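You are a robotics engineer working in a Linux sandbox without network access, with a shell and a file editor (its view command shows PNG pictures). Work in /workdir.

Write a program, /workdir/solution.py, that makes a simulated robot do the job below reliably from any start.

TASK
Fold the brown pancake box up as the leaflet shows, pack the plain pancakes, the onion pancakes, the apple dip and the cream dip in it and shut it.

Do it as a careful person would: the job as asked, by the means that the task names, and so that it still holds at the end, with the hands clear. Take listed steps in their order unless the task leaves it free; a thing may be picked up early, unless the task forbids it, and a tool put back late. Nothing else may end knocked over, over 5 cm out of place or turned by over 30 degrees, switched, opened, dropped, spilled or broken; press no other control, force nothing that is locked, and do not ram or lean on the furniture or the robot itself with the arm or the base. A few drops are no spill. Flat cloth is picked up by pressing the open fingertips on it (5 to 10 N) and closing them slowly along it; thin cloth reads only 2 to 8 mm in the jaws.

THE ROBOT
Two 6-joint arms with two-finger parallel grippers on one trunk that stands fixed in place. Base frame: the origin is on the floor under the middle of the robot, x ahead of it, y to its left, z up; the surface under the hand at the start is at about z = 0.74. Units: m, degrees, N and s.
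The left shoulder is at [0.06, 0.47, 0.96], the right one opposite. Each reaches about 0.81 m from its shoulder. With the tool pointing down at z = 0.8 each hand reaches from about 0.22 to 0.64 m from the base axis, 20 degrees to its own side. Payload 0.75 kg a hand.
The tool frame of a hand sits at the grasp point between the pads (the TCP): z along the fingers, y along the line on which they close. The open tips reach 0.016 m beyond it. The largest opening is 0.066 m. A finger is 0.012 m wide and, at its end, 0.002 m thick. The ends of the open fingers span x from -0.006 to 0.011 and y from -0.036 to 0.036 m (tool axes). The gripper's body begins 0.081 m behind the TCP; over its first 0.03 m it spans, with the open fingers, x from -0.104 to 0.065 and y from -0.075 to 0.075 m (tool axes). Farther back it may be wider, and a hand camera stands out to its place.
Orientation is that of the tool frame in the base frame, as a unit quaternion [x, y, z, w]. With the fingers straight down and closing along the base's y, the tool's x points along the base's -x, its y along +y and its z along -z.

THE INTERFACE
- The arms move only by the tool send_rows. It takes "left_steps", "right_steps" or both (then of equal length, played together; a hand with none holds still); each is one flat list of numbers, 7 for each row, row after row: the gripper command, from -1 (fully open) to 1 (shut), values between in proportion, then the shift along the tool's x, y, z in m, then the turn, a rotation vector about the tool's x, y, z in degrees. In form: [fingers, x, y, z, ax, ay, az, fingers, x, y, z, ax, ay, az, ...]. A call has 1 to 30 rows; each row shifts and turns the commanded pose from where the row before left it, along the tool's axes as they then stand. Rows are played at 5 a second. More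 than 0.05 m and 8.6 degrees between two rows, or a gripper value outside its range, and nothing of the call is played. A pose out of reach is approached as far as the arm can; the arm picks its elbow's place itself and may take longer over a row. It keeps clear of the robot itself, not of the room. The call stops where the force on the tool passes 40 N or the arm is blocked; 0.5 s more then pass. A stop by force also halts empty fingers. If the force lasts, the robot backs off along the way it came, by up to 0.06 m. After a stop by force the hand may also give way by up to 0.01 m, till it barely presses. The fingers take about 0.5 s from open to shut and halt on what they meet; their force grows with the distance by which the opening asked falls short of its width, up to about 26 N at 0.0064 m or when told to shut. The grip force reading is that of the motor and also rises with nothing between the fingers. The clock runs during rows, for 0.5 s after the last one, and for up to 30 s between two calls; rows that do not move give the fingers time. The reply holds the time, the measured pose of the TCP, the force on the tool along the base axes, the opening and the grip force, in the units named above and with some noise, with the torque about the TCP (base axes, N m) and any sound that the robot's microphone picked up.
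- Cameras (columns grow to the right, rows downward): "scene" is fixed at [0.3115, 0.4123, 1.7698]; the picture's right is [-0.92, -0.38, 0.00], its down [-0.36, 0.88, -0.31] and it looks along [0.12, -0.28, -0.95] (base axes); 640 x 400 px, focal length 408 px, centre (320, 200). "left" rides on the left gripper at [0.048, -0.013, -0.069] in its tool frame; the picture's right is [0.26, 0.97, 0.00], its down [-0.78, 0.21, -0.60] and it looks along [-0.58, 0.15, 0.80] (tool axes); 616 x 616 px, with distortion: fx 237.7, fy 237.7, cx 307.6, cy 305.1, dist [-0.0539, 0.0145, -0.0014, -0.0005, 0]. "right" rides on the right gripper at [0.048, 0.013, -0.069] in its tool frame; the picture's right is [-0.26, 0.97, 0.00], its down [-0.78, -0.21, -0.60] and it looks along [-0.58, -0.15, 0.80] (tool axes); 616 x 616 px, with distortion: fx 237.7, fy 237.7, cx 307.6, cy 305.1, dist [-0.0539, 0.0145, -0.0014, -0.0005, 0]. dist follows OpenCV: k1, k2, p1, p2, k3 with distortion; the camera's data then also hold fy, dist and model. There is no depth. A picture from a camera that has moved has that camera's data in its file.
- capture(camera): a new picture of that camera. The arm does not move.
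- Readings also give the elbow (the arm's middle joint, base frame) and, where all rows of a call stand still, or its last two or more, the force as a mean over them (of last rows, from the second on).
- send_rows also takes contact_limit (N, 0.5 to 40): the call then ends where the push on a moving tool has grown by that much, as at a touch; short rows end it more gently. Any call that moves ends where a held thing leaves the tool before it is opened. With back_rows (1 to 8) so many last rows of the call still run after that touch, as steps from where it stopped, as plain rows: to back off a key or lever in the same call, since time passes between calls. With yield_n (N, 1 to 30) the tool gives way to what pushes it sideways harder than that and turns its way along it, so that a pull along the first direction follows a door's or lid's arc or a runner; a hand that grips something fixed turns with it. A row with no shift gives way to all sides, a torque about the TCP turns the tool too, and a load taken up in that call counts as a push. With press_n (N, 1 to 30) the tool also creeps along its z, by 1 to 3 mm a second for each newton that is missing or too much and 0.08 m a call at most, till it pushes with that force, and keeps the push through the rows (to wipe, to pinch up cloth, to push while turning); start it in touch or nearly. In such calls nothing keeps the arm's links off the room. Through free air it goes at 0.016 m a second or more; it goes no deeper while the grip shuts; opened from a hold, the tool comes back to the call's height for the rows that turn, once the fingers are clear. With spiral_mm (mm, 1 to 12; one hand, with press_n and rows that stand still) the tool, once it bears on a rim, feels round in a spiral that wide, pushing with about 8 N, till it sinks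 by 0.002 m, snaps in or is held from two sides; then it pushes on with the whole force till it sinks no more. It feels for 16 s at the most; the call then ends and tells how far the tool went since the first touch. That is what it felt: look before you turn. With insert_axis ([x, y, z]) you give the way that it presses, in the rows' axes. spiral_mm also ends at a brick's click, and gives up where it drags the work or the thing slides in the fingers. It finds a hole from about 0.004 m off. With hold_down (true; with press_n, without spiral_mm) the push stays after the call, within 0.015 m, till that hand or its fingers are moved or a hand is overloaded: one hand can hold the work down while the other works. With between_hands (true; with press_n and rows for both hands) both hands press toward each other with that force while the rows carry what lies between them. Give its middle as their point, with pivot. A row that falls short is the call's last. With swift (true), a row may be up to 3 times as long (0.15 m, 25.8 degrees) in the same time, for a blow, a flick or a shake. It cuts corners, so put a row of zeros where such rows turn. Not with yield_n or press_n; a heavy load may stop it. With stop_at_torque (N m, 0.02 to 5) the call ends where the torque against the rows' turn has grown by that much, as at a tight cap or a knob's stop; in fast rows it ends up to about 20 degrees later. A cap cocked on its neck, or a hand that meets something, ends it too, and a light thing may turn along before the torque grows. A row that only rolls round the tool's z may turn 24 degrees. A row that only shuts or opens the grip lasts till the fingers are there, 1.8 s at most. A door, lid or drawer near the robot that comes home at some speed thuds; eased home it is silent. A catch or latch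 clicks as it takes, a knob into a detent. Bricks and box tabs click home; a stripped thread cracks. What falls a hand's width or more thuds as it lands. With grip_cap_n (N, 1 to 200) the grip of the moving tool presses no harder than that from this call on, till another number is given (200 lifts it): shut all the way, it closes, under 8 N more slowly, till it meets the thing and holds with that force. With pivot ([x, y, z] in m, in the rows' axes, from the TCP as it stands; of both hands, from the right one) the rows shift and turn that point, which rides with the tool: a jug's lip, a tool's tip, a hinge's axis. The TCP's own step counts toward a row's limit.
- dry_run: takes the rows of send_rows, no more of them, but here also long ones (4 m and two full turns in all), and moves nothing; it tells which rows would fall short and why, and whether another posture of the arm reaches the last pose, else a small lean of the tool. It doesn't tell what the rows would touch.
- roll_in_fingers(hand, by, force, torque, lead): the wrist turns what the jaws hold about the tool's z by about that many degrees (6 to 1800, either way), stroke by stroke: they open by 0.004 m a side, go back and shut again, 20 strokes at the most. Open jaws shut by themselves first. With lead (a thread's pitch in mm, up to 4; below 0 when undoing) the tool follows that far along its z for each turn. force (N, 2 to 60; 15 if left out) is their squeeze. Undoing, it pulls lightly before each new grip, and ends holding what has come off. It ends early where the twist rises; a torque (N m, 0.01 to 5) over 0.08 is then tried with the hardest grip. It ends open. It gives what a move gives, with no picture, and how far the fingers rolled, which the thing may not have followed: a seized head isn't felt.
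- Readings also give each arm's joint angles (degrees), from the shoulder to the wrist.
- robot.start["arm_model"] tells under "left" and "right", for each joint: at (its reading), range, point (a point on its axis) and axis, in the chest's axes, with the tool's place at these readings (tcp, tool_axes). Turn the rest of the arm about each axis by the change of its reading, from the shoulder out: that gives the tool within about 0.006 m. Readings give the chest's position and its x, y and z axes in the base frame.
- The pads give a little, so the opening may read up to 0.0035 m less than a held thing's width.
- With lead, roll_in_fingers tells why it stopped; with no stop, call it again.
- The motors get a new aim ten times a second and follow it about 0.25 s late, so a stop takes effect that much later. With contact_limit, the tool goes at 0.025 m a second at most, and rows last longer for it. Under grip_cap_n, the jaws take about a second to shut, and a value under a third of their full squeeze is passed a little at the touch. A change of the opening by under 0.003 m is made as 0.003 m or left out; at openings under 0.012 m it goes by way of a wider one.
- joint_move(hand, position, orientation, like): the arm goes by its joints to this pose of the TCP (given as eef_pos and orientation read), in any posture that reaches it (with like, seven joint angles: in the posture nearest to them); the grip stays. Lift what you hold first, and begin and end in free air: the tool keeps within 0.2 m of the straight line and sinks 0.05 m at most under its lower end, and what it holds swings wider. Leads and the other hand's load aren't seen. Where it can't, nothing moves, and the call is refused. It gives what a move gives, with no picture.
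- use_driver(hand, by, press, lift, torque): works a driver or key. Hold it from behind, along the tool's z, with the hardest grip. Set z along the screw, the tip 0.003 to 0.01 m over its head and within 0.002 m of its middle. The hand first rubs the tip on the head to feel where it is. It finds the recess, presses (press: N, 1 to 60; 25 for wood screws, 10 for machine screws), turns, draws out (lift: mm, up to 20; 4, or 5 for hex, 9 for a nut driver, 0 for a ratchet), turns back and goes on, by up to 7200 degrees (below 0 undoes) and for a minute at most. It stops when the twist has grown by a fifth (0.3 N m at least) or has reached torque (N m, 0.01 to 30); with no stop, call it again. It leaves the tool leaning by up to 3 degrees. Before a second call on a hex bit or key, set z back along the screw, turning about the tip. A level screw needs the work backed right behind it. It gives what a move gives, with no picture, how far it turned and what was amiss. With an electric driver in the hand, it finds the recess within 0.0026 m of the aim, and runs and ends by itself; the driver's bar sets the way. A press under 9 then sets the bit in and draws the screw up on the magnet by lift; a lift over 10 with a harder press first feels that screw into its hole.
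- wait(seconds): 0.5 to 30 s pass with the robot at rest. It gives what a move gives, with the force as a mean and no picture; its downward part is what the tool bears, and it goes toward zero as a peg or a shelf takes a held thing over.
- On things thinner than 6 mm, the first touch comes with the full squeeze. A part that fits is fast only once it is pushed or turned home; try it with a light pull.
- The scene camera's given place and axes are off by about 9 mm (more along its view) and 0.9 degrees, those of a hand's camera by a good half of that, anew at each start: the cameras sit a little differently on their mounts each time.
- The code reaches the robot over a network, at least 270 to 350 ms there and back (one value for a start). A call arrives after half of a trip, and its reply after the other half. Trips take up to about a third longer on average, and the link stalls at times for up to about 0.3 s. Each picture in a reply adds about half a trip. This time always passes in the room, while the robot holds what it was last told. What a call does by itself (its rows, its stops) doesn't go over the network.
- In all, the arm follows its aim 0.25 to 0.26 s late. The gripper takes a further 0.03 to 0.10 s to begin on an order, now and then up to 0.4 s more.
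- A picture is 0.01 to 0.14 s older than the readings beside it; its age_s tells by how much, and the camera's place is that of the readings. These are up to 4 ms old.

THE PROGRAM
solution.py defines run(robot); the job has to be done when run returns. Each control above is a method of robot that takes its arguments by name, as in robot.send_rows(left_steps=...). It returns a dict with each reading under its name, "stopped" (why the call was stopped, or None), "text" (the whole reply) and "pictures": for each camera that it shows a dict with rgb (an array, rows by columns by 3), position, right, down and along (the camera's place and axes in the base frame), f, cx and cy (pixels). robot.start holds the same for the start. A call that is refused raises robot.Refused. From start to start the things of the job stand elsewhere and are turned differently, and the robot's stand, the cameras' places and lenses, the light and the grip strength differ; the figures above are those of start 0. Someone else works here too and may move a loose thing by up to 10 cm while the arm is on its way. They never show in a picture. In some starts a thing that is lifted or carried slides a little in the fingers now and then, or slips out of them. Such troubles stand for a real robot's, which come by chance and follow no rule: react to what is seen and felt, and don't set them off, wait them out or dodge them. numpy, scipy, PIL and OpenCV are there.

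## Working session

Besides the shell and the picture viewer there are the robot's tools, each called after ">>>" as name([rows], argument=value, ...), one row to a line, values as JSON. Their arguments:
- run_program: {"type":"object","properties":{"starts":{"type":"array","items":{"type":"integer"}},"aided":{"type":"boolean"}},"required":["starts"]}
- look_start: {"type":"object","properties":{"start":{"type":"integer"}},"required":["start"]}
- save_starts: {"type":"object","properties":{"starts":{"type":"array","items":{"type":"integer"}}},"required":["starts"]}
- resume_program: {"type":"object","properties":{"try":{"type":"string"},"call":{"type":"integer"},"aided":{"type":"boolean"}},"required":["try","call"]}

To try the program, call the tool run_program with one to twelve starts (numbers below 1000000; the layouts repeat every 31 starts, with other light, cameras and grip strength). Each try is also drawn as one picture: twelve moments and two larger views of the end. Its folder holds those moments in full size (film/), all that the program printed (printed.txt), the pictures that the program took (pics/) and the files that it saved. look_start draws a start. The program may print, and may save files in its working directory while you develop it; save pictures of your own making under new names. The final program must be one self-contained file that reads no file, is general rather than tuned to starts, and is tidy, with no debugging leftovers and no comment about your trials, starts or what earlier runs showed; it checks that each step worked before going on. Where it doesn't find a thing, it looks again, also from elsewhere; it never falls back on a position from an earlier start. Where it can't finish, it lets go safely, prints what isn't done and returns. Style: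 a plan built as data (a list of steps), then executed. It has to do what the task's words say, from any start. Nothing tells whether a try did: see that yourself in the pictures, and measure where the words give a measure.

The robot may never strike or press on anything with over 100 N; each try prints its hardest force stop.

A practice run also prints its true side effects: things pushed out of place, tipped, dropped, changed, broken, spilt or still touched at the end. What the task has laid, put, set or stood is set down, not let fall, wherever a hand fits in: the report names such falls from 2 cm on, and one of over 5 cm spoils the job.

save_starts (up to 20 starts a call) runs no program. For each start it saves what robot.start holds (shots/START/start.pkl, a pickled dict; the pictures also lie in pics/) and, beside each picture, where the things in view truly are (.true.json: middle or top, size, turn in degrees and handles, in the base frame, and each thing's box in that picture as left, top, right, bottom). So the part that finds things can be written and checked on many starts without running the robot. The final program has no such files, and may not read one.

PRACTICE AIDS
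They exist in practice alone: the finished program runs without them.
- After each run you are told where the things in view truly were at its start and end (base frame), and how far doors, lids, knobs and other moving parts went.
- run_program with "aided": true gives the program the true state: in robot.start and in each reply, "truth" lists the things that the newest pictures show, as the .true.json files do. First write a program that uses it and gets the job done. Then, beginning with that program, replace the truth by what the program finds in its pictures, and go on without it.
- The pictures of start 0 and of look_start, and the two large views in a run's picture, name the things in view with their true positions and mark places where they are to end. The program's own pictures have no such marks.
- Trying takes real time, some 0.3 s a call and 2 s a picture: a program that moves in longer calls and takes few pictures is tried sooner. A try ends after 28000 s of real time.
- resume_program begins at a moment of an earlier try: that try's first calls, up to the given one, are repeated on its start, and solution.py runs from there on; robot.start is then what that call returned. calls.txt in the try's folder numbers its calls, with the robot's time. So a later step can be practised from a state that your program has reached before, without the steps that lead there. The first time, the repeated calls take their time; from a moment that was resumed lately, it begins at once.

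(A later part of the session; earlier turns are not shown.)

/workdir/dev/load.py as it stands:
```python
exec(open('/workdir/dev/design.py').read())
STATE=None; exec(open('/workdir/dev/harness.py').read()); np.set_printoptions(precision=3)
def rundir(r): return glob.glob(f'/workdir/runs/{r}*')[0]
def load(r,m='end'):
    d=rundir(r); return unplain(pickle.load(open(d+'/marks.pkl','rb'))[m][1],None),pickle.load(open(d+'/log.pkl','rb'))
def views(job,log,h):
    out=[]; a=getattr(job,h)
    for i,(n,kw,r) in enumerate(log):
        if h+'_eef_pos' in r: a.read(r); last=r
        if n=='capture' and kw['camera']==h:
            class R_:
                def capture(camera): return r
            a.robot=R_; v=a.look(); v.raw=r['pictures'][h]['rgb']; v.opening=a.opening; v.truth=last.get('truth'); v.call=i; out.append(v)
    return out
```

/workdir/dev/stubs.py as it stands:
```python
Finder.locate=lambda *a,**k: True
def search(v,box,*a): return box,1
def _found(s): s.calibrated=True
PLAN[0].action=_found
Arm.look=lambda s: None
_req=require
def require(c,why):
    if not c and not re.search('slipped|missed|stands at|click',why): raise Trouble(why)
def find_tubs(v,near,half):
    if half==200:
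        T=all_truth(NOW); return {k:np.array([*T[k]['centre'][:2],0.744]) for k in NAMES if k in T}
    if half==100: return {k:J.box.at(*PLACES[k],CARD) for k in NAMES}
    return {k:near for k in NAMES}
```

```bash
cd /workdir && cat src/g_pack.py src/h_lid.py src/i_plan.py; cat mk.py dev/harness.py ex/full.py ex/part.py
```

```text
# ---------------------------------------------------------------- packing

COUNTER = Box(0.425, 0.205, -86)  # where the box is filled and shut
HANDOVER = np.array([0.287, 0.12, TABLE])  # where the right hand leaves a tub for the left one
PLACES = {"plain pancakes": (-35, 35), "onion pancakes": (35, 35), "apple dip": (-35, -29), "cream dip": (35, -29)}
TRAY_LOOKS = [(0.42, -0.14), (0.31, -0.14), (0.52, -0.17), (0.40, -0.28), (0.36, -0.02)]
TRAY_FLOOR, CARRY_HEIGHT = 4, 78  # mm
SOFT_GRIP = 4  # N


def tub_grasp(foot, axes, gap=FULL_GAP):
    return Pose(foot + UP * 0.018, axes, gap, PAD)


def spot(view, name, near):
    found = find_tubs(view, near, 120)
    require(name in found, f"the {name} is no longer there")
    print("spot", name, found[name], round(np.linalg.norm(found[name] - near) / MM))  # dev
    return found[name]


class Packer(Folder):
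    def look_for(self, name):
        """Look over the tray and round it, and then into the box, until a tub shows."""
        for x, y in TRAY_LOOKS:
            if name not in self.tubs:
                view = self.right.look_from(Pose([x, y, 0.96], pointing(10, 85, -90), FULL_GAP))
                self.tubs.update(find_tubs(view, np.array([x, y, TABLE + TRAY_FLOOR * MM]), 200))
                print("tubs", self.tubs)  # dev
        if name not in self.tubs:
            for view in self.overviews():
                self.tubs.update(find_tubs(view, self.box.at(0, 0, CARD), 200))
        require(name in self.tubs, f"the {name} is not to be found")
        return self.tubs.pop(name)

    def pick(self, arm, name, foot, axes_at):
        """Come down on a tub, looking twice on the way, and take it softly by its sides."""
        first = spot(arm.look_from(tub_grasp(foot, axes_at(foot)).backed(90)), name, foot)
        grasp = tub_grasp(first, axes_at(first))
        arm.move(grasp.backed(90), grasp.backed(40), step=14, rest=2)
        foot = spot(arm.look(), name, first)
        require(np.linalg.norm(foot - first) < 12 * MM, f"the {name} has been moved")
        arm.move(tub_grasp(foot, axes_at(foot)), step=6, rest=1)
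        say("around", arm)
        arm.grip(0, rows=5, cap=SOFT_GRIP)
        say("gripped", arm)
        require(arm.opening > 40, f"the {name} was missed")
        self.carried = (arm, name, foot, axes_at(foot))

    def put(self, arm, name, foot, axes, height=CARRY_HEIGHT, *via):
        """Carry a tub at this height and set it down."""
        grasp = tub_grasp(foot, axes, 0)
        up, above = arm.goal.aloft(height + 18), grasp.aloft(height + 18)
        for poses, step in [([up], 10), ([up.but(place=above.place + shift) for shift in via] + [above], 18),
                            ([grasp.but(shift=UP * 0.024)], 9)]:
            arm.move(*poses, step=step, rest=1, laden=True)
            say("carry", arm)
            require(arm.opening > 40, f"the {name} slipped from the fingers")
        arm.move(grasp.but(shift=UP * 0.008), grasp.but(shift=-UP * 0.001), step=3, rest=1, laden=True)
        say("down", arm)
        arm.grip(61.5)
        self.carried = None
        arm.move(arm.goal.backed(90), step=12, rest=1)
        say("off", arm)

    def fetch(self, name, foot):
        """The right hand takes a tub and leaves it before the box."""
        arm = self.right
        dip = ramp(np.linalg.norm(foot[:2] - arm.chain.points[0, :2]), [0.50, 0.62, 0.70], [76, 70, 55])

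        def axes_at(foot):
            x, y = foot[:2] - arm.chain.points[0, :2]
            from_box = ramp(foot[0], [0.36, 0.44], [0, 1]) * ramp(foot[1], [-0.08, 0], [0, 25])
            return pointing(np.degrees(np.arctan2(y, x)) - from_box, dip, -90)

        self.pick(arm, name, foot, axes_at)
        self.put(arm, name, HANDOVER, axes_at(HANDOVER), 42, flat(0, -120))

    def stow(self, name, foot):
        """The left hand sets a tub into its place in the box."""
        self.inspect()
        arm, place = self.left, self.box.at(*PLACES[name], CARD)
        aside = Pose(self.box.at(-120, -70, 150), self.box.pointing(0, 90, 0), FULL_GAP)

        def axes_at(foot):
            x, y, _ = self.box.local(foot)
            inside = abs(x) < SIDE_CREASE and abs(y) < WALL_CREASE
            return self.box.pointing(0, 90, 0, 25 * (y > 0)) if inside else turn(UP, 80) @ axes_at(place)

        arm.travel(aside)
        self.pick(arm, name, foot, axes_at)
        self.put(arm, name, place, axes_at(place))
        found = find_tubs(arm.look(), self.box.at(0, 0, CARD), 100)
        print("in box", {n: self.box.local(p)[:2] for n, p in found.items()})  # dev
        arm.travel(aside)
        require(name in found and np.linalg.norm(found[name] - place) < 15 * MM, f"the {name} is not in its place in the box")

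    def pack(self, name):
        self.move_box(COUNTER)
        foot = self.look_for(name)
        if foot[1] < HANDOVER[1] - 40 * MM:
            self.fetch(name, foot)
            foot = HANDOVER
        self.right.travel(REST["right"])
        self.stow(name, foot)


# ---------------------------------------------------------------- the lid

class Closer(Packer):
    def bend_tuck(self, most=125):
        """Take the lid's end flap by its faces and bend it over."""
        arm = self.left
        grasp = Pose(flat(-62, 297, CARD / 2), pointing(-40, 0), 0, PAD)
        around = self.box.carry("tuck", grasp.but(gap=36))
        arm.travel(around.backed(60).but(shift=self.box.axes @ flat(0, -20)))
        arm.move(around.backed(60), around, step=12)
        arm.grip(0)
        say("gripped")
        require(arm.opening > 0.8, "the tuck was missed")
        self.lead("tuck", grasp, self.box.but({"tuck": most}))
        say("bent")
        self.lead("tuck", grasp, self.box.but({"tuck": 75}))
        say("eased")
        self.box = self.box.but({"tuck": sprung(most)})
        arm.grip(24)
        arm.move(arm.goal.backed(60), step=12)
        say("off")

    def swing_wing(self, most=166):
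        wing, arm = "left wing", self.worker

        def pushing(folds, forces):
            def pose_at(box):
                fold = box.folds[wing]
                force = ramp(fold, folds, forces)
                box = box.but({"lid": box.folds["lid"] + 1.2 * force * cos(fold)})
                return Pose(box.on(wing, -135, 184, 0), box.pointing(ramp(fold, [100, 160], [16, 23]), 18, 90), 50, fingertip(-1, 50),
                            box.placing(wing)[0][:, 2] * force)
            return pose_at

        over, back = pushing([0, 12, 40], [0, 7, 6]), pushing([92, most], [0, 6])
        behind = over(self.box.but({wing: -25}))
        arm.travel(behind.backed(70).but(shift=self.box.axes @ flat(-20, -50)))
        arm.move(behind.backed(70).but(shift=self.box.axes @ flat(0, 20)), behind, step=14)
        say("behind", arm)
        for a, b in zip([-25, 15, 30, 50, 90, 130], [15, 30, 50, 90, 130, most]):
            self.stroke(wing, over, a, b, step=4)
            say(f"swung {b}", arm)
        self.stroke(wing, back, most, 78, step=4)
        say("eased", arm)
        self.box = self.box.but({wing: 92})
        self.retreat(70)

    def swing_far_wing(self):
        """Bend the right wing with the right hand, while the left one holds the box."""
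        self.worker, self.box = self.right, self.box.mirrored()
        try:
            self.hold("wall")
            self.swing_wing()
            self.right.travel(REST["right"])
            self.unhold()
        finally:
            self.worker, self.box = self.left, self.box.mirrored()

    def on_lid(self, box, dip, gap, force):
        """The far finger's tip on the lid, with the near one over the end flap."""
        return Pose(box.on("lid", -20, TUCK_CREASE - 35, 0), box.pointing(90, dip), gap, fingertip(1, gap), -UP * force)

    def astride(self, box):
        """One fingertip on the lid and the other on its end flap."""
        fold = box.folds["lid"]
        inset = ramp(fold, [66, 76], [35, 24])
        x, y, z = box.local(box.on("lid", -20, TUCK_CREASE - 35, 0)) - box.local(box.on("tuck", -20, TUCK_CREASE + inset, 0))
        return self.on_lid(box, np.degrees(np.arctan2(y, z)), np.hypot(y, z), ramp(fold, [40, 50], [0, 3]))

    def lower_lid(self):
        """Push the lid half shut, so that its wings enter the box."""
        def pushing(folds, forces):
            def pose_at(box):
                push = box.placing("lid")[0][:, 2] * ramp(box.folds["lid"], folds, forces)
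                return Pose(box.on("lid", -20, TUCK_CREASE - 24, -2), box.pointing(90, 90), 0, push=push)
            return pose_at

        over, back = pushing([-3, 10, 30], [0, 4, 3]), pushing([38, 68], [0, 3])
        start = over(self.box.but({"lid": -10}))
        self.left.travel(Pose(self.box.at(-170, 0, 240), start.axes, 0))
        self.left.move(Pose(self.box.at(-80, 50, 245), start.axes, 0), start.but(shift=UP * 0.05), start, step=16)
        say("behind")
        self.stroke("lid", over, -10, 22, step=2)
        say("broken")
        self.stroke("lid", over, 22, 50, step=2)
        say("lowered")
        self.stroke("lid", over, 50, 68, step=2)
        say("far")
        self.stroke("lid", back, 68, 32, step=2)
        say("eased")
        self.box = self.box.but({"lid": 40, "tuck": 68})
        self.left.move(self.left.goal.backed(60), step=12)
        self.left.move(self.left.goal.but(shift=self.box.axes @ flat(-150, -20)), step=30)

    def tuck_in(self):
        """Shut the lid with one fingertip while the other steers its end flap in behind the front wall."""
        start = self.astride(self.box)
        around = Pose(start.tcp, start.axes, FULL_GAP, np.zeros(3))
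        self.left.travel(around.backed(60).but(shift=self.box.axes @ flat(-150, 0)))
        self.left.move(around.backed(60), step=30)
        self.left.move(around, step=10)
        for lid, tuck in [(48, 80), (52, 95), (56, 110), (64, 110), (70, 108), (76, 101)]:
            box = self.box.but({"lid": max(lid, self.box.folds["lid"]), "tuck": tuck})
            self.steer([(b, self.astride(b)) for b in self.box.toward(box, degrees=3)])
            say("astride")
        self.box = self.box.but({"lid": 80, "tuck": 95})
        self.left.move(self.on_lid(self.box, 80, FULL_GAP, 6), step=4)
        say("freed")
        self.steer([(b, self.on_lid(b, 85, FULL_GAP, 6)) for b in self.box.toward(self.box.but({"lid": 89, "tuck": 90}), degrees=2)])
        say("down")
        self.left.move(self.left.goal.but(push=-UP * 16), rest=2)
        say("pushed")
        self.left.move(self.left.goal.backed(50), step=8)
        say("off")
        self.left.move(self.left.goal.but(shift=self.box.axes @ flat(-130, 0, 30)), step=30)

    def rest(self):
        for arm in (self.left, self.right):
            arm.travel(REST[arm.name])

    def let_go(self):
        """Put back a tub that is held, ease off, open the fingers and take both hands away."""
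        carried, self.carried, self.held, self.seen = self.carried, None, None, False
        with suppress(Trouble):
            if carried and carried[0].opening > 40:
                self.put(*carried)
        for arm in (self.left, self.right):
            if np.linalg.norm(arm.point() - REST[arm.name].place) < 20 * MM:
                continue
            with suppress(Trouble):
                arm.move(arm.goal.but(push=(0, 0, 0)))
                arm.grip(min(arm.opening + 24, FULL_GAP))
                arm.move(arm.goal.backed(80), step=10)
            with suppress(Trouble):
                arm.travel(arm.goal.aloft(OVERHEAD))
            with suppress(Trouble):
                arm.travel(REST[arm.name].aloft(OVERHEAD), REST[arm.name])


# ---------------------------------------------------------------- the plan

TRIES = 4


class Step:
    """A part of the job: what it is called and what is done, how the right hand holds the box meanwhile,
    the folds that pictures have to show afterwards, and how many steps are gone back where it fails."""

    def __init__(self, what, action, *values, hold=None, shows=(), back=0):
        self.what, self.action, self.values = what, action, values
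        self.hold, self.shows, self.back = hold, dict(shows), back

    def amiss(self, box):
        return ", ".join(f"the {panel} stands at {box.folds[panel]:.0f} degrees"
                         for panel, (least, most) in self.shows.items() if not least <= box.folds[panel] <= most)


def lift_inner_wall(end, finger, hold):
    return Step(f"lift the {end} inner wall", Closer.pinch_up, "left inner", (-237.7, -32), 0, finger, 65, 9,
                hold=hold, shows={"left inner": (8, 60)})


def end_steps(end, hold):
    """The ears and the double wall of the end that lies at the left hand."""
    return [
        Step(f"swing in the {end} back ear", Closer.swing_ear, "back", hold=hold),
        Step(f"swing in the {end} front ear", Closer.swing_ear, "front", hold=hold, back=1,
             shows={"left back ear": (60, 125), "left front ear": (60, 125)}),
        Step(f"square the {end} back ear", Closer.square_ear, "back", hold=hold, back=2),
        Step(f"square the {end} front ear", Closer.square_ear, "front", hold=hold, back=2),
        Step(f"stand the long walls upright for the {end} end", Closer.stand_walls, hold=hold),
        Step(f"raise the {end} outer wall", Closer.raise_side, hold=hold),
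        Step(f"roll the {end} inner wall down", Closer.roll_side, hold=hold, back=1),
        Step(f"press the {end} tabs home", Closer.press_side, hold=hold, back=3),
    ]


PLAN = [
    Step("find the flat box", Closer.find_box),
    Step("lift the left back ear", Closer.pinch_up, "left back ear", (-EAR_EDGE, 94), 0, -1, 60, 6,
         shows={"left back ear": (10, 60)}),
    Step("raise the back wall", Closer.raise_back_wall, shows={"back wall": (35, 100)}, back=1),
    lift_inner_wall("left", -1, "flap"),
    Step("lift the front wall", Closer.pinch_up, "front wall", (55, -WALL_EDGE), 90, 1, 65, 10, 46,
         hold="flap", shows={"front wall": (10, 100)}),
    Step("raise the front wall", Closer.push_wall, "front wall", 135, hold="flap", shows={"front wall": (50, 100)}),
    Step("crease the front wall", Closer.crease_wall, "front wall", hold="flap"),
    Step("crease the back wall", Closer.crease_wall, "back wall", hold="flap"),
    *end_steps("left", "flap"),
    Step("turn the box round", Closer.move_box, TURNED),
    lift_inner_wall("right", 1, "wall"),
    *end_steps("right", "wall"),
    Step("turn the box back", Closer.move_box, COUNTER),
    *[Step(f"pack the {name}", Closer.pack, name) for name in PLACES],
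    Step("bend the lid's end flap", Closer.bend_tuck, hold="wall", shows={"tuck": (45, 100)}),
    Step("bend the lid's left wing", Closer.swing_wing, hold="wall", shows={"left wing": (78, 115)}),
    Step("bend the lid's right wing", Closer.swing_far_wing, shows={"right wing": (78, 115)}),
    Step("lower the lid", Closer.lower_lid, hold="rim", shows={"lid": (25, 70)}),
    Step("shut the lid", Closer.tuck_in, hold="rim", shows={"lid": (86, 96)}),
    Step("take the hands away", Closer.rest),
]


def perform(job, step):
    """Do a step and check it."""
    if step.hold != job.held:
        if job.held:
            job.unhold()
        if not job.seen:
            job.inspect()
        if step.hold:
            job.hold(step.hold)
    job.seen = False
    step.action(job, *step.values)
    if step.shows:
        job.inspect(*step.shows)
        require(not step.amiss(job.box), step.amiss(job.box))


def achieve(job, step):
    """Try a step. Where it fails, let go and find the box again. Tell whether its result has come about."""
    before = job.box
    try:
        perform(job, step)
        return True
    except (Trouble, job.robot.Refused) as trouble:
        print(f"Could not {step.what}: {trouble}.")
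    job.let_go()
    job.box = job.box.but({panel: before.folds[panel] for panel in step.shows})
    if job.calibrated:
        job.inspect(*step.shows)
    return bool(step.shows) and not step.amiss(job.box)


def run(robot):
    job, index, failures = Closer(robot), 0, Counter()
    job, index = resumed(job)  # dev
    try:
        while index < len(PLAN):
            job.next = index; mark(f"{index}" + "'" * sum(failures.values()), PLAN[index].what)  # dev
            if achieve(job, PLAN[index]):
                index += 1
            else:
                failures[index] += 1
                require(failures[index] < TRIES, f"{TRIES} tries to {PLAN[index].what} have failed")
                index -= PLAN[index].back
        print("The box is folded, packed and shut.")
    except Trouble as trouble:
        job.let_go()
        print(f"Stopped, since {trouble}. Not done: {'; '.join(step.what for step in PLAN[index:])}.")
#!/usr/bin/env python3
# mk.py exp.py [run mark]
import sys,glob,pickle,base64,zlib,py_compile
src=''.join(open(f).read() for f in sorted(glob.glob('/workdir/src/[a-y]_*.py')))
state=None
if len(sys.argv)>2:
    d=glob.glob(f'/workdir/runs/{sys.argv[2]}*')[0]; m=pickle.load(open(d+'/marks.pkl','rb'))[sys.argv[3]]
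    state=base64.b64encode(zlib.compress(pickle.dumps(m))).decode(); print('resume',d.split('/')[-1],'call',m[0])
open('/workdir/solution.py','w').write(src+f'STATE={state!r}\n'+open('/workdir/dev/harness.py').read()+open(sys.argv[1]).read())
py_compile.compile('/workdir/solution.py',doraise=True)
# ======== dev harness
import pickle,base64,zlib,re as _re
np.set_printoptions(precision=2,suppress=True,linewidth=220)
class Logged:
    def __init__(s,robot,base):
        s._r=robot; s.start=robot.start; s.Refused=robot.Refused; s.log=[('start',{},robot.start)]; s.n=base; s.T={}; s.seen=[]; s.clock=robot.start.get('clock',0); s.upd(robot.start)
    def upd(s,r):
        s.clock=r.get('clock',s.clock)
        if 'truth' in r: s.seen=[]
        for t in r.get('truth',[]): n=t['name'].replace('brown pancake box','').strip() or 'box'; s.T[n]=t; s.seen.append(n)
    def __getattr__(s,name):
        f=getattr(s._r,name)
        def call(**kw):
            r=f(**kw); s.n+=1; s.log.append((name,kw,r)); s.upd(r)
            if r.get('stopped'): print(f'#{s.n} STOP',r['stopped'][:200])
            for l in r.get('text','').splitlines():
                if _re.search('reach|sound|click|heard|thud',l) and name!='capture': print(f'#{s.n} NOTE',l[:200])
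            return r
        return call
def plain(o):
    if isinstance(o,Logged): return '@robot'
    if type(o).__name__ in ('Arm','Chain','Pose','Box','Job','Finder','Folder','Packer','Closer','Tub'): return {'@':type(o).__name__,**{k:plain(v) for k,v in vars(o).items() if k not in ('partner','worker','carried')}}
    if isinstance(o,dict): return {k:plain(v) for k,v in o.items()}
    if isinstance(o,(list,tuple)): return type(o)(plain(v) for v in o)
    return None if type(o).__name__=='View' else o
def unplain(o,robot):
    if isinstance(o,str) and o=='@robot': return robot
    if isinstance(o,dict) and '@' in o:
        x=object.__new__(TOP() if o['@'] in ('Job','Finder','Folder','Packer','Closer') else globals()[o['@']]); vars(x).update({k:unplain(v,robot) for k,v in o.items() if k!='@'})
        if o['@']=='Box': vars(x).setdefault('mirror',1)
        if o['@']=='Arm': vars(x).setdefault('unsure',True); vars(x).setdefault('clicks',0)
        if isinstance(x,Finder):
            x.left.partner,x.right.partner=x.right,x.left; x.worker=x.left; x.carried=None
            for k,v in dict(calibrated=True,seen=False,held=None).items(): vars(x).setdefault(k,v)
        return x
    if isinstance(o,dict): return {k:unplain(v,robot) for k,v in o.items()}
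    if isinstance(o,(list,tuple)): return type(o)(unplain(v,robot) for v in o)
    return o
MARKS={}; J=None; HIDE=[]
def TOP(): return Closer
def mark(name,what=''): MARKS[name]=(J.robot.n,plain(J)); print(f'== {name} {what} #{J.robot.n} t={J.robot.clock:.0f}',state())
def true_box():
    b=J.robot.T['box']; return Box(*b['centre'][:2],b['yaw'],{n:tf(n) for n in PANELS})
def tf(n):
    n={'tuck':'tuck flap'}.get(n,n).replace('outer','outer wall').replace('inner','inner wall').replace('rim','wall top').replace('wing','lid wing')
    return J.robot.T.get(n,{}).get('now',0.0)
def state():
    r=J.robot
    if 'box' not in r.T or J.box is None: return ''
    W=''
    for w in ('back','front'):
        for n in (f'left {w} ear',f'right {w} ear'):
            if n in r.seen and f'{w} wall' not in r.seen:
                a=np.array(r.T[n]['axis'])@turn(UP,r.T['box']['yaw']); a=a*np.sign(a[2]+1e-9); W+=f"{w[0]}w~{np.degrees(np.arctan2(a[2],a[1]*(1 if w=='back' else -1))):.0f} "; break
    b=r.T['box']; d=(np.array([*b['centre'][:2],0])-J.box.at(0,0))@turn(UP,-82)/MM
    return f"d({d[0]:.0f},{d[1]:.0f},{(b['yaw']-J.box.yaw+180)%360-180:.0f}) "+(f"tilt{b['tilt']} " if b['tilt'] else '')+W+' '.join(f"{''.join(w[0] for w in n.split())}={r.T[n]['now']:.0f}" for n in sorted(r.seen) if abs(r.T[n].get('now',0))>1.5 and not any(w in n for w in HIDE))
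def say(label,arm=None):
    a=arm or J.left; B=J.box.axes; f=lambda v,k=0: '('+','.join(f'{x:.{k}f}' for x in v)+')'
    print(f"#{J.robot.n} {label} {a.name[0]}{f(J.box.local(a.point(a.goal.at)))} e{f(a.miss@B/MM,1)} F{f(a.force@B)} op{a.opening:.1f} |",state())
final_run=run
def resumed(job): return J,getattr(J,'next',0)
def run(robot):
    global J
    base,saved=pickle.loads(zlib.decompress(base64.b64decode(STATE))) if STATE else (0,None)
    robot=Logged(robot,base); J=unplain(saved,robot) if saved else TOP()(robot)
    try: main(J)
    except Trouble as e: print('TROUBLE',e)
    finally: mark('end'); pickle.dump(robot.log,open('log.pkl','wb')); pickle.dump(MARKS,open('marks.pkl','wb'))
def main(j): final_run(j.robot)
def main(j):
    import os
    for i in range(int(os.environ.get('N',len(PLAN)))):
        mark(f'{i}',PLAN[i].what)
        if os.environ.get('RETRY') and i>0: j.let_go(); j.inspect(*PLAN[i].shows)
        perform(j,PLAN[i])
```

```bash
cd /workdir
cat runs/060*/printed.txt | cut -c1-220 | head -150; cat dev/calls.py
```

```text
== 0 find the flat box #0 t=0 d(-83,81,34) 
calib [ 0.04 -0.07 -0.29  0.84  0.48  1.88 -1.19  3.    0.02  4.69 -0.03 -0.21 -0.06 -5.84 -3.68  2.9 ] 1720
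left clash [0. 0. 0. 0. 0. 0. 0. 0.] box 0.44966633677905005 0.3424090750868715 -57.09753910887069
calib [  0.68   0.52  -0.61  -3.13   0.31   0.54   0.33  -3.45  -1.35  -0.92  -0.05   0.31   0.02  26.16 -50.2    6.3 ] 1366
right clash [0. 0. 0. 0. 0. 0.] box 0.4528875303538327 0.34044684744486936 -56.794504095803774
twist -0.3030350130669177 shift [-7.5   4.05  0.  ]
== 1 lift the left back ear #34 t=80 d(-2,-0,1) 
  fit [-0.6  0.3 -0.1] [0.4 0.2 0.1] 94 clash 0.00
#39 pinched l(-171,95,1) e(-5.6,0.7,1.1) F(-3,1,20) op53.6 | d(-4,-1,0) 
#40 raised l(-145,95,55) e(-3.9,1.1,3.0) F(-8,-4,18) op53.6 | d(-4,-1,0) lbe=52
#41 eased l(-163,95,32) e(-4.5,1.5,2.5) F(2,5,6) op53.6 | d(-4,-1,0) lbe=26
#43 off l(-152,93,107) e(-0.8,-0.7,-0.3) F(1,0,-7) op65.6 | d(-4,-1,0) lbe=21
  fit [ 1.1 -0.2 -0.4] [0.2 0.2 0. ] 511 clash 0.00 left back ear 23+-1
#49 looked l(-264,-9,222) e(-0.7,1.1,2.1) F(-0,-0,4) op65.6 | d(-1,-0,1) lbe=21
== 2 raise the back wall #49 t=114 d(-1,-0,1) lbe=21
  fit [ 0.1 -5.5  0.5] [0.3 0.5 0.1] 153 clash 0.04
#53 around l(-131,110,27) e(-4.6,3.7,1.5) F(0,14,-6) op43.6 | d(-7,0,0) lbe=21
#54 gripped l(-126,107,28) e(0.4,0.8,2.4) F(1,8,0) op1.6 | d(-0,3,0) lbe=41
#55 turned l(-126,105,29) e(1.2,-0.6,1.2) F(0,-16,4) op1.6 | d(1,-0,0) lbe=41
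#56 10 40 l(-127,101,35) e(0.8,-0.5,-0.0) F(-1,17,-8) op1.6 | d(1,-0,0) tilt1 bw=8 lbe=40
#57 25 27 l(-132,95,36) e(-0.3,-0.5,-0.4) F(-3,15,-7) op2.0 | d(1,1,1) tilt1 bw=21 lbe=27
#58 45 7 l(-134,94,36) e(1.6,1.5,1.7) F(-0,1,4) op2.0 | d(2,1,0) tilt2 bw=39 fw=2 lbe=8
#59 62 0 l(-134,86,38) e(1.9,-0.2,-0.1) F(-2,13,-7) op2.0 | d(2,-2,0) tilt2 bw=56 fw=2
#63 hold r(210,-25,2) e(0.1,-0.6,-1.4) F(1,-1,20) op60.0 | d(0,-4,-1) bw~60 fw~1 row=-2
#65 eased l(-135,78,38) e(1.2,-1.3,-1.4) F(2,-11,4) op1.6 | d(1,-3,-1) tilt1 bw~69 fw~1 lbe=6 row=-3
#67 released l(-182,-8,114) e(0.1,2.0,-0.8) F(-2,9,-6) op29.6 | d(1,-3,-1) bw~54 fw~1 lbe=6
  fit [-4.9 -3.4 -1.9] [0.2 0.1 0.1] 249 clash 0.00 back wall 54+-0
#71 looked l(-201,-22,121) e(1.3,-0.8,0.6) F(2,-3,3) op65.6 | d(-2,2,1) bw~54 fw~1 lbe=6
== 3 lift the left inner wall #71 t=165 d(-2,2,1) bw~54 fw~1 lbe=6
  fit [1.  0.2 0. ] [0.5 0.2 0.1] 61 clash 0.00 back wall 54+-0
#76 pinched l(-239,-31,1) e(-1.5,0.8,0.5) F(-2,-3,27) op66.0 | d(-5,1,1) bw~54 fw~1 lbe=6
#77 raised l(-215,-31,53) e(-0.6,1.4,1.9) F(-4,-2,22) op62.8 | d(-5,1,1) bw~54 fw~1 lbe=6 liw=55
#78 eased l(-235,-31,30) e(-3.6,1.2,1.2) F(-1,6,11) op60.4 | d(-5,1,1) bw~54 fw~1 lbe=6 liw=28
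#80 off l(-223,-34,106) e(0.6,-2.4,-1.3) F(-0,-0,-8) op65.6 | d(-5,1,1) bw~54 fw~1 lbe=6 liw=24
  fit [-1.3  2.6 -0. ] [0.2 0.2 0.1] 227 clash 0.00 left inner 24+-2 back wall 54+-1
#84 looked l(-195,-19,119) e(2.3,-0.3,-1.0) F(4,-8,2) op65.6 | d(-2,2,1) bw~54 fw~1 lbe=6 liw=24
== 4 lift the front wall #84 t=200 d(-2,2,1) bw~54 fw~1 lbe=6 liw=24
  fit [ 2.5 -0.8  0.3] [0.2 0.5 0.1] 66 clash 0.00 back wall 58+-2
#89 pinched l(58,-137,1) e(2.8,-6.0,0.9) F(-5,-8,26) op59.6 | d(-3,-2,1) bw=54
#90 raised l(58,-118,48) e(3.1,-4.4,3.0) F(-6,-11,26) op59.6 | d(-3,-2,1) bw=54 fw=46
#91 eased l(58,-132,27) e(2.7,-5.2,2.7) F(3,1,13) op59.6 | d(-3,-2,1) bw=54 fw=23
#93 off l(56,-119,102) e(1.2,0.3,-1.2) F(2,0,-6) op65.6 | d(-3,-2,1) bw=54 fw=20
  fit [-4.5  0.3 -0.3] [0.2 0.2 0.1] 211 clash 0.00 front wall 19+-1 back wall 54+-1
#97 looked l(-198,-18,119) e(0.8,-0.8,-0.6) F(4,-8,1) op65.6 | d(-2,2,1) bw~54 fw~20 liw=24
== 5 raise the front wall #97 t=238 d(-2,2,1) bw~54 fw~20 liw=24
#99 behind l(57,-139,16) e(2.3,-1.4,1.2) F(1,1,5) op43.6 | d(-2,2,1) bw=54 fw=20
#101 bent l(57,-37,40) e(2.4,-4.0,0.7) F(-5,-9,7) op43.6 | d(-2,4,-0) bw=54 fw=128
#103 eased l(57,-85,62) e(1.6,0.1,0.6) F(6,6,-5) op43.6 | d(-2,4,-0) bw=54 fw=73
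  fit [ 2.5 -0.  -0.6] [0.4 0.2 0.1] 200 clash 0.00 front wall 67+-1 back wall 54+-1
#109 looked l(-200,-26,122) e(-0.3,-1.3,1.5) F(3,-8,2) op65.6 | d(-2,2,1) bw~54 fw~66 liw=24
== 6 crease the front wall #109 t=278 d(-2,2,1) bw~54 fw~66 liw=24
#111 behind l(56,-113,55) e(1.1,-1.5,2.1) F(0,1,5) op43.6 | d(-2,2,1) bw=54 fw=66
#112 over l(56,-33,36) e(1.4,-5.1,1.1) F(-8,-10,8) op44.0 | d(-2,2,1) bw=54 fw=136
#113 STOP stopped in row 17 (left hand): the force on the tool passed its limit at 40 N (the readings are from after the stop); the commanded pose is now the measured one
Could not crease the front wall: the left arm was held up: stopped in row 17 (left hand): the force on the tool passed its limit at 40 N (the readings are from after the stop); the commanded pose is now the measured one.
  fit [-16.2   6.2  -6.5] [0.3 0.6 0.1] 86 clash 0.06 front wall 143+-5 back wall 44+-1
#130 looked l(-191,-27,120) e(0.0,-1.0,0.4) F(6,-8,2) op65.6 | d(6,19,7) bw=54 fw=86 lbe=6 lfe=-12 liw=24
== 6' crease the front wall #130 t=330 d(6,19,7) bw=54 fw=86 lbe=6 lfe=-12 liw=24
#133 hold r(211,-24,1) e(0.9,-0.1,-2.3) F(2,-2,19) op60.0 | d(6,19,7) bw~54 fw~86 lbe=6 lfe=-12 liw=24 rfe=-12
#135 behind l(56,-101,60) e(1.1,-1.1,0.3) F(-1,-2,2) op43.6 | d(6,19,7) bw=54 fw=86 lfe=-12 rfe=-12
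#136 over l(56,-30,36) e(1.4,-2.2,1.1) F(-5,-9,4) op44.0 | d(6,19,7) bw=54 fw=115 lfe=-12 rfe=-12
#137 bent l(50,-28,15) e(-4.6,-6.9,-9.3) F(-5,-13,22) op44.0 | d(6,19,7) bw=54 fw=144 lfe=-18 rfe=-18
#139 eased l(56,-84,61) e(0.8,1.4,0.1) F(7,10,-5) op43.6 | d(8,28,5) bw=53 fw=85 lfe=-12 rfe=-12
  fit [26.5 -7.3  4. ] [0.4 0.2 0.1] 191 clash 0.00 front wall 86+-0 left front ear -12+-0 back wall 52+-1
#145 looked l(-209,-33,119) e(0.1,-0.8,-1.0) F(4,-8,1) op65.6 | d(-2,3,1) bw~53 fw~84 lbe=7 lfe=-12 liw=24 rfe=-12
#147 behind l(56,-100,57) e(1.0,0.1,-1.8) F(0,2,5) op43.6 | d(-2,3,1) bw=53 fw=84 lfe=-12 rfe=-12
#148 over l(57,-31,35) e(1.8,-2.9,-0.7) F(-5,-9,6) op44.0 | d(-2,3,1) bw=53 fw=139 lfe=-12 rfe=-12
#149 STOP stopped in row 18 (left hand): the force on the tool passed its limit at 40 N (the readings are from after the stop); the commanded pose is now the measured one
Could not crease the front wall: the left arm was held up: stopped in row 18 (left hand): the force on the tool passed its limit at 40 N (the readings are from after the stop); the commanded pose is now the measured one.
  fit [-12.6  -3.9  -0.3] [0.2 0.5 0.2] 139 clash 0.15 front wall 136+-5 back wall 57+-1
#166 looked l(-203,-11,119) e(-0.2,-2.2,-1.1) F(4,-7,1) op66.0 | d(-2,23,-1) bw=52 fw=88 lbe=7 lfe=-17 liw=24
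== 6'' crease the front wall #166 t=431 d(-2,23,-1) bw=52 fw=88 lbe=7 lfe=-17 liw=24
#169 hold r(211,-24,1) e(1.0,-0.2,-2.3) F(0,-1,18) op60.0 | d(-2,23,-1) bw~52 fw~88 lfe=-17 liw=24 rfe=-17
#171 behind l(56,-100,62) e(0.8,-0.1,2.4) F(2,1,6) op43.6 | d(-2,23,-1) bw=52 fw=89 lfe=-17 rfe=-17
#172 over l(57,-30,36) e(1.9,-1.5,1.2) F(-6,-8,6) op44.0 | d(-2,23,-1) bw=52 fw=120 lfe=-17 rfe=-17
#173 bent l(50,-28,16) e(-5.4,-7.2,-8.6) F(-6,-14,22) op44.0 | d(-2,23,-1) bw=52 fw=147 lfe=-25 rfe=-25
#175 eased l(55,-85,61) e(0.0,0.7,-0.6) F(7,9,-5) op44.0 | d(-1,29,-3) bw=52 fw=88 lfe=-17 rfe=-17
  fit [ 2.8  5.1 -0.4] [0.7 0.6 0.3] 23 clash 0.69 front wall 87+-8 left front ear -26+-8 back wall 58+-5
scan left front ear 24
  fit [11.  -3.   1.9] [0.3 0.6 0.2] 56 clash 0.31 front wall 103+-0 left front ear 24+-8 back wall 59+-4
  fit [1.  1.1 1.2] [0.1 0.2 0. ] 512 clash 0.03 front wall 88+-0 left front ear -16+-0 back wall 52+-0
#187 looked l(-267,-154,223) e(-2.6,0.1,3.1) F(0,0,5) op66.0 | d(-1,-0,0) bw=52 fw=88 lfe=-17 rfe=-17
== 7'' crease the back wall #187 t=494 d(-1,-0,0) bw=52 fw=88 lfe=-17 rfe=-17
Could not crease the back wall: the left arm does not reach [0.63 0.53 0.88].
  fit [-2.8 -1.9 -0.2] [0.3 0.2 0.1] 215 clash 0.00 front wall 90+-0 back wall 51+-1
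#196 looked l(-202,-18,120) e(-0.6,-0.3,0.0) F(4,-9,1) op66.0 | d(-2,3,0) bw=52 fw=88 lbe=7 lfe=-17 liw=24
== 7''' crease the back wall #196 t=515 d(-2,3,0) bw=52 fw=88 lbe=7 lfe=-17 liw=24
#199 hold r(210,-23,2) e(-0.1,0.6,-1.3) F(6,-4,20) op60.0 | d(-3,3,0) bw~52 fw~88 lfe=-17 liw=24 rfe=-17
Could not crease the back wall: the left arm does not reach [0.63 0.53 0.88].
  fit [ 0.4  0.3 -0. ] [0.3 0.2 0.1] 200 clash 0.00 front wall 90+-0 back wall 51+-1
#213 looked l(-201,-21,120) e(-1.0,-0.6,-0.1) F(4,-8,1) op66.0 | d(-3,3,0) bw=52 fw=88 lbe=7 lfe=-17 liw=24
== 7'''' crease the back wall #213 t=553 d(-3,3,0) bw=52 fw=88 lbe=7 lfe=-17 liw=24
#216 hold r(210,-24,2) e(0.3,0.4,-1.3) F(2,-3,19) op60.0 | d(-3,3,0) bw~52 fw~88 lfe=-17 liw=24 rfe=-17
Could not crease the back wall: the left arm does not reach [0.63 0.53 0.87].
  fit [-0.   0.3 -0. ] [0.3 0.2 0.1] 230 clash 0.00 front wall 90+-0 back wall 52+-1
#230 looked l(-201,-19,120) e(-1.3,1.0,-0.3) F(4,-7,1) op66.0 | d(-3,3,0) bw=52 fw=88 lbe=7 lfe=-17 liw=24
== 7''''' crease the back wall #230 t=591 d(-3,3,0) bw=52 fw=88 lbe=7 lfe=-17 liw=24
#233 hold r(209,-26,2) e(-1.3,-2.0,-1.1) F(-3,1,18) op60.0 | d(-3,3,0) bw~52 fw~88 lfe=-17 liw=24 rfe=-17
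Could not crease the back wall: the left arm does not reach [0.63 0.53 0.88].
  fit [ 0.1 -0.1  0. ] [0.3 0.2 0.1] 205 clash 0.00 front wall 90+-0 back wall 51+-1
#247 looked l(-200,-19,120) e(-0.1,0.6,-0.2) F(4,-10,1) op66.0 | d(-3,3,0) bw=52 fw=88 lbe=7 lfe=-17 liw=24
Stopped, since 4 tries to crease the back wall have failed. Not done: crease the back wall; swing in the left back ear; swing in the left front ear; square the left back ear; square the left front ear; stand the long wal
== end  #252 t=641 d(-3,3,0) bw=52 fw=88 lbe=7 lfe=-17 liw=24
import sys
ARGS=sys.argv[1:]
exec(open('/workdir/dev/load.py').read())
job,L=load(ARGS[0],ARGS[1]); n0=int(ARGS[4]) if len(ARGS)>4 else 0; B=job.box; T={}
for i,(n,kw,r) in enumerate(L):
    for t in r.get('truth',[]): T[t['name'].replace('brown pancake box','').strip() or 'box']=t
    if int(ARGS[2])<=i+n0<=int(ARGS[3]) and 'left_eef_pos' in r:
        s=f'{i+n0} {n[:4]} '+' '.join(f'{k[0]}{len(v)//7}' for k,v in kw.items() if 'steps' in k)
        for h in HANDS:
            a=getattr(job,h); a.read(r); s+=f' | {h[0]} {B.local(a.point()).round(0).astype(int)} F{(a.force@B.axes).round(0).astype(int)} op{a.opening:.0f}'
        b=T.get('box'); s+=f" | box {B.local([*b['centre'][:2],TABLE])[:2].round(0)} {b['yaw']} "+' '.join(f"{''.join(w[0] for w in k.split())}={T[k]['now']:.0f}" for k in ARGS[5:] if k in T)
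        print(s)
        if r.get('stopped'): print('    ',[l[:300] for l in r['text'].splitlines() if not l.startswith(('left','right','chest','clock'))])
```

```bash
cd /workdir && python3 dev/calls.py 060 6 110 132 0 'front wall' 'left front ear' | cut -c1-200; sed -n 110,132p runs/060*/calls.txt | cut -c1-200; cat dev/mock.py | head -120
```

```text
110 send l27 | l [ 55 -90 107] F[-6 -5  2] op44 | r [204 -12   4] F[ 1 -1 20] op60 | box [-3.  2.] -84.0 fw=66 lfe=0
111 send l7 | l [ 56 -89  46] F[0 1 5] op44 | r [204 -12   4] F[ 1 -1 20] op60 | box [-3.  2.] -84.0 fw=66 lfe=0
112 send l30 | l [ 57 -12  43] F[ -8 -10   8] op44 | r [204 -12   4] F[ 1  0 20] op60 | box [-3.  2.] -84.0 fw=136 lfe=0
113 send l19 | l [56 -5 35] F[-3 -2  5] op44 | r [204 -12   5] F[1 0 1] op60 | box [-2.  3.] -84.0 fw=148 lfe=0
     ['stops so far: 1, the hardest at 40 N', 'stopped in row 17 (left hand): the force on the tool passed its limit at 40 N (the readings are from after the stop); the commanded pose is now the measu
114 send r2 | l [57 -5 36] F[-2 -1  6] op44 | r [204 -12   5] F[-10  11   3] op60 | box [-2.  3.] -84.0 fw=148 lfe=0
115 send l1 | l [57 -5 36] F[-2 -2  5] op44 | r [204 -12   5] F[-8  9  4] op60 | box [-2.  3.] -84.0 fw=148 lfe=0
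116 send l3 | l [56 -4 37] F[ 0 -1  4] op66 | r [204 -12   5] F[-8  8  4] op60 | box [-2.  3.] -84.0 fw=144 lfe=0
117 send l8 | l [ 56 -32 106] F[ 2  2 -7] op66 | r [204 -12   5] F[-8  8  4] op60 | box [-2.  4.] -84.0 fw=86 lfe=0
118 join  | l [ 55 -32 106] F[-1 -1  0] op66 | r [204 -12   5] F[-8  7  4] op60 | box [-2.  4.] -84.0 fw=86 lfe=0
119 send l4 | l [ 58 -32 264] F[ 2  2 -5] op66 | r [204 -12   5] F[-7  6  4] op60 | box [-2.  4.] -84.0 fw=86 lfe=0
120 send l15 | l [-277 -102  222] F[0 1 4] op66 | r [204 -12   5] F[-5  6  5] op60 | box [-2.  4.] -84.0 fw=86 lfe=-12
121 send r4 | l [-277 -102  221] F[0 1 4] op66 | r [199  -9  20] F[-2  3 -7] op60 | box [-2.  4.] -84.0 fw=86 lfe=-12
122 send r3 | l [-277 -103  220] F[1 0 4] op66 | r [199  -8  21] F[-5  7 -8] op66 | box [-2.  4.] -84.0 fw=86 lfe=-12
123 send r8 | l [-277 -103  220] F[1 0 3] op66 | r [247 -19  84] F[-11  13  -6] op66 | box [-2.  4.] -84.0 fw=86 lfe=-12
124 join  | l [-277 -103  220] F[1 0 3] op66 | r [252 -24  65] F[0 0 4] op66 | box [-2.  4.] -84.0 fw=86 lfe=-12
125 join  | l [-277 -103  220] F[ 0 -1  4] op66 | r [254 -25  60] F[1 0 4] op66 | box [-2.  4.] -84.0 fw=86 lfe=-12
126 send r16 | l [-277 -103  220] F[1 0 3] op66 | r [ 536 -148  252] F[0 0 4] op66 | box [-2.  4.] -84.0 fw=86 lfe=-12
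127 send l17 | l [-150  -11  140] F[ 1 -8  2] op66 | r [ 536 -148  251] F[-1  1  4] op66 | box [-2.  4.] -84.0 fw=86 lfe=-12
129 send l5 | l [-200  -21  120] F[ 5 -9  2] op66 | r [ 536 -148  251] F[0 0 4] op66 | box [-2.  4.] -84.0 fw=86 lfe=-12
131 send r16 | l [-200  -20  121] F[ 3 -5  2] op66 | r [234 -79  92] F[ 8 -7  3] op60 | box [-2.  4.] -84.0 fw=86 lfe=-12
132 send r5 | l [-200  -20  121] F[ 3 -4  2] op66 | r [195 -63  14] F[ 8 -8  5] op60 | box [-2.  4.] -84.0 fw=86 lfe=-12
110 285.6 s send_rows
111 287.8 s send_rows
112 294.7 s send_rows
113 298.9 s send_rows
114 300.1 s send_rows
115 301.1 s send_rows
116 302.7 s send_rows
117 305.1 s send_rows
118 306.1 s joint_move
119 307.8 s send_rows
120 311.6 s send_rows
121 313.2 s send_rows
122 314.9 s send_rows
123 317.3 s send_rows
124 318.4 s joint_move
125 319.7 s joint_move
126 323.8 s send_rows
127 328.0 s send_rows
128 328.3 s capture
129 330.4 s send_rows
130 330.7 s capture
131 335.5 s send_rows
132 337.4 s send_rows
# mock.py exp.py start | run mark : kinematic dry run with clearance checks (perception stubbed)
import sys,io,contextlib,os
ARGS=sys.argv[1:]
exec(open('/workdir/dev/load.py').read())
class Refused(Exception): pass
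class Mock:
    Refused=Refused
    def __init__(s,start):
        s.start=start; s.st={k:v for k,v in start.items() if k!='truth'}; s.st['text']=''; s.ch={h:Chain(start['arm_model'][h],np.array(start['chest position'])) for h in HANDS}
        s.cmd={h:(np.array(s.st[h+'_eef_pos']),Rotation.from_quat(s.st[h+'_orientation']).as_matrix()) for h in HANDS}
        s.q={h:np.array(s.st[h+'_joint angles'])[MOVING_JOINTS] for h in HANDS}
    def put(s,h,p,R,like=None):
        q,m=s.ch[h].solve(p,R,s.q[h] if like is None else like)
        if m>0.002: print('MOCK: out of reach',h,p,m,q.round(0))
        if like is None and np.abs(q-s.q[h]).max()>22: print('MOCK: joint jump',h,s.q[h].round(0),q.round(0))
        s.q[h]=q; s.cmd[h]=(p,R); a=getattr(J,h); qq=a.q_goal if like is None else q; p,R=s.ch[h].pose(qq)
        s.st[h+'_eef_pos']=list(p); s.st[h+'_orientation']=list(Rotation.from_matrix(R).as_quat()); s.st[h+'_joint angles']=list(np.insert(qq,2,0))
    def send_rows(s,**kw):
        for h in s.ch:
            if h+'_steps' in kw:
                rows=np.reshape(kw[h+'_steps'],(-1,7)); assert len(rows)<=30
                for r in rows:
                    assert np.linalg.norm(r[1:4])<=0.05 and np.linalg.norm(r[4:])<=8.6,r
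                    p,R=s.cmd[h]; s.put(h,p+R@r[1:4],R@from_rotvec(r[4:])); s.st[h+'_opening']=max((1-r[0])*0.033,0.0022)
        s.st['clock']+=0.8+0.2*len(rows); return dict(s.st)
    def joint_move(s,hand,position,orientation,like=None):
        s.put(hand,np.array(position),Rotation.from_quat(orientation).as_matrix(),np.array(like)[MOVING_JOINTS]); return dict(s.st)
    def capture(s,camera): return dict(stopped=None,pictures=s.start['pictures'])
    def wait(s,seconds): return dict(s.st)
from scipy.spatial import cKDTree
STEP=''; LIM=float(os.environ.get('LIM',8)); WAY=None
def check(arm,items):
    worst={}; Q=[]; other=J.right if arm is J.left else J.left; O=cKDTree(arm_cloud(other.chain,other.name,other.q_goal,other.goal.gap)[0])
    for k,(box,gap,q) in enumerate(items):
        Q.append(q); W,tag=arm_cloud(arm.chain,arm.name,q,gap); c={}
        if box is not None:
            for n in PANELS:
                d=panel_dist(box,n,W)
                if not TRAVEL: d[tag=='tip']=99
                i=d.argmin(); c[n]=(d[i],tag[i])
            c.update({k_:v for k_,v in clear(arm.chain,arm.name,q,gap,box,PANELS).items() if k_ not in PANELS})
        d=O.query(W)[0]; c['arm']=(d.min()/MM-15,tag[d.argmin()])
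        for n,v in c.items():
            if v[0]<worst.get(n,(LIM,))[0]: worst[n]=(*v,k)
    Q=np.array(Q); L=arm.chain.limits; m=min((Q-L[:,0]).min(),(L[:,1]-Q).min()); q5=np.abs(Q[:,4]).min()
    txt=' '.join(f'{n}:{v[0]:.0f}({v[1]}@{v[2]}/{len(items)})' for n,v in worst.items())+(f' LIMIT {m:.0f} {Q[np.minimum(Q-L[:,0],L[:,1]-Q).min(1).argmin()].round(0)}' if m<8 else '')+(f' Q5 {q5:.0f}' if q5<20 else '')+(f' ELBOW {Q[:,2].min():.0f}' if Q[:,2].min()<35 else '')
    if txt and (not os.environ.get('T') or TRAVEL or 'guard' in txt or 'LIMIT' in txt):
        import traceback; fr=[f for f in traceback.extract_stack() if f.filename=='<string>' and f.name not in ('play','move','travel','steer','lead','check','play2','travel2','steer2','grip','<module>','main')]
        print('  !',STEP,arm.name[0],'/'.join(f'{f.name}:{f.lineno}' for f in fr[-2:]),txt)
_play=Arm.play; _steer=Folder.steer
def play2(self,track,**kw):
    if WAY is None: items=[(J.box,p.gap,q) for p,q in track]
    else:
        items=[]; k=0
        for p,q in track:
            items.append((WAY[min(k,len(WAY)-1)][0],p.gap,q))
            if k<len(WAY) and np.allclose(p.tcp,WAY[k][1].tcp,atol=1e-6) and np.allclose(p.axes,WAY[k][1].axes,atol=1e-6): k+=1
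    if items: check(self,items)
    return _play(self,track,**kw)
def steer2(self,way,*a,**kw):
    global WAY
    WAY=way
    try: return _steer(self,way,*a,**kw)
    finally: WAY=None
TRAVEL=False; _travel=Arm.travel
def travel2(*a,**k):
    global TRAVEL
    TRAVEL=True
    try: return _travel(*a,**k)
    finally: TRAVEL=False
Arm.travel=travel2; Arm.play=play2; Folder.steer=steer2
exec(open('/workdir/dev/stubs.py').read())
def say(label,arm=None):
    if os.environ.get('V'): a=arm or J.left; print(label,a.q.round(0),J.box.local(a.point()).round(0))
def mark(name,what=''):
  global STEP
  STEP=name
  if not os.environ.get('T'): print('==',name,what,'calls',J.robot.n,'t %.0f'%J.robot.clock)
exec(open(ARGS[0]).read())
if len(ARGS)==3 and '_' in ARGS[1]:
    job,L=load(ARGS[1],ARGS[2]); n=NOW=int(ARGS[1].split('start')[1])%31; s0=pickle.load(open(f'/workdir/shots/{n}/start.pkl','rb')); m=Mock(s0); R_=Logged(m,0); J=job; J.robot=R_
    for h in HANDS:
        a=getattr(J,h); a.robot=R_; m.q[h]=a.q.copy(); m.put(h,*a.aim)
    todo=[None]
else: todo=ARGS[1:]
for n in todo:
    if n is not None:
        n=NOW=int(n); print('start',n); R_=Logged(Mock(pickle.load(open(f'/workdir/shots/{n}/start.pkl','rb'))),0); J=TOP()(R_); J.box=STARTS[n]
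        for h in HANDS: getattr(J,h).anchor(REST[h])
    try: main(J)
    except Trouble as e:
        import traceback; print('TROUBLE',e,[f'{f.name}:{f.lineno}' for f in traceback.extract_tb(e.__traceback__)][2:])
    mark('end')
```

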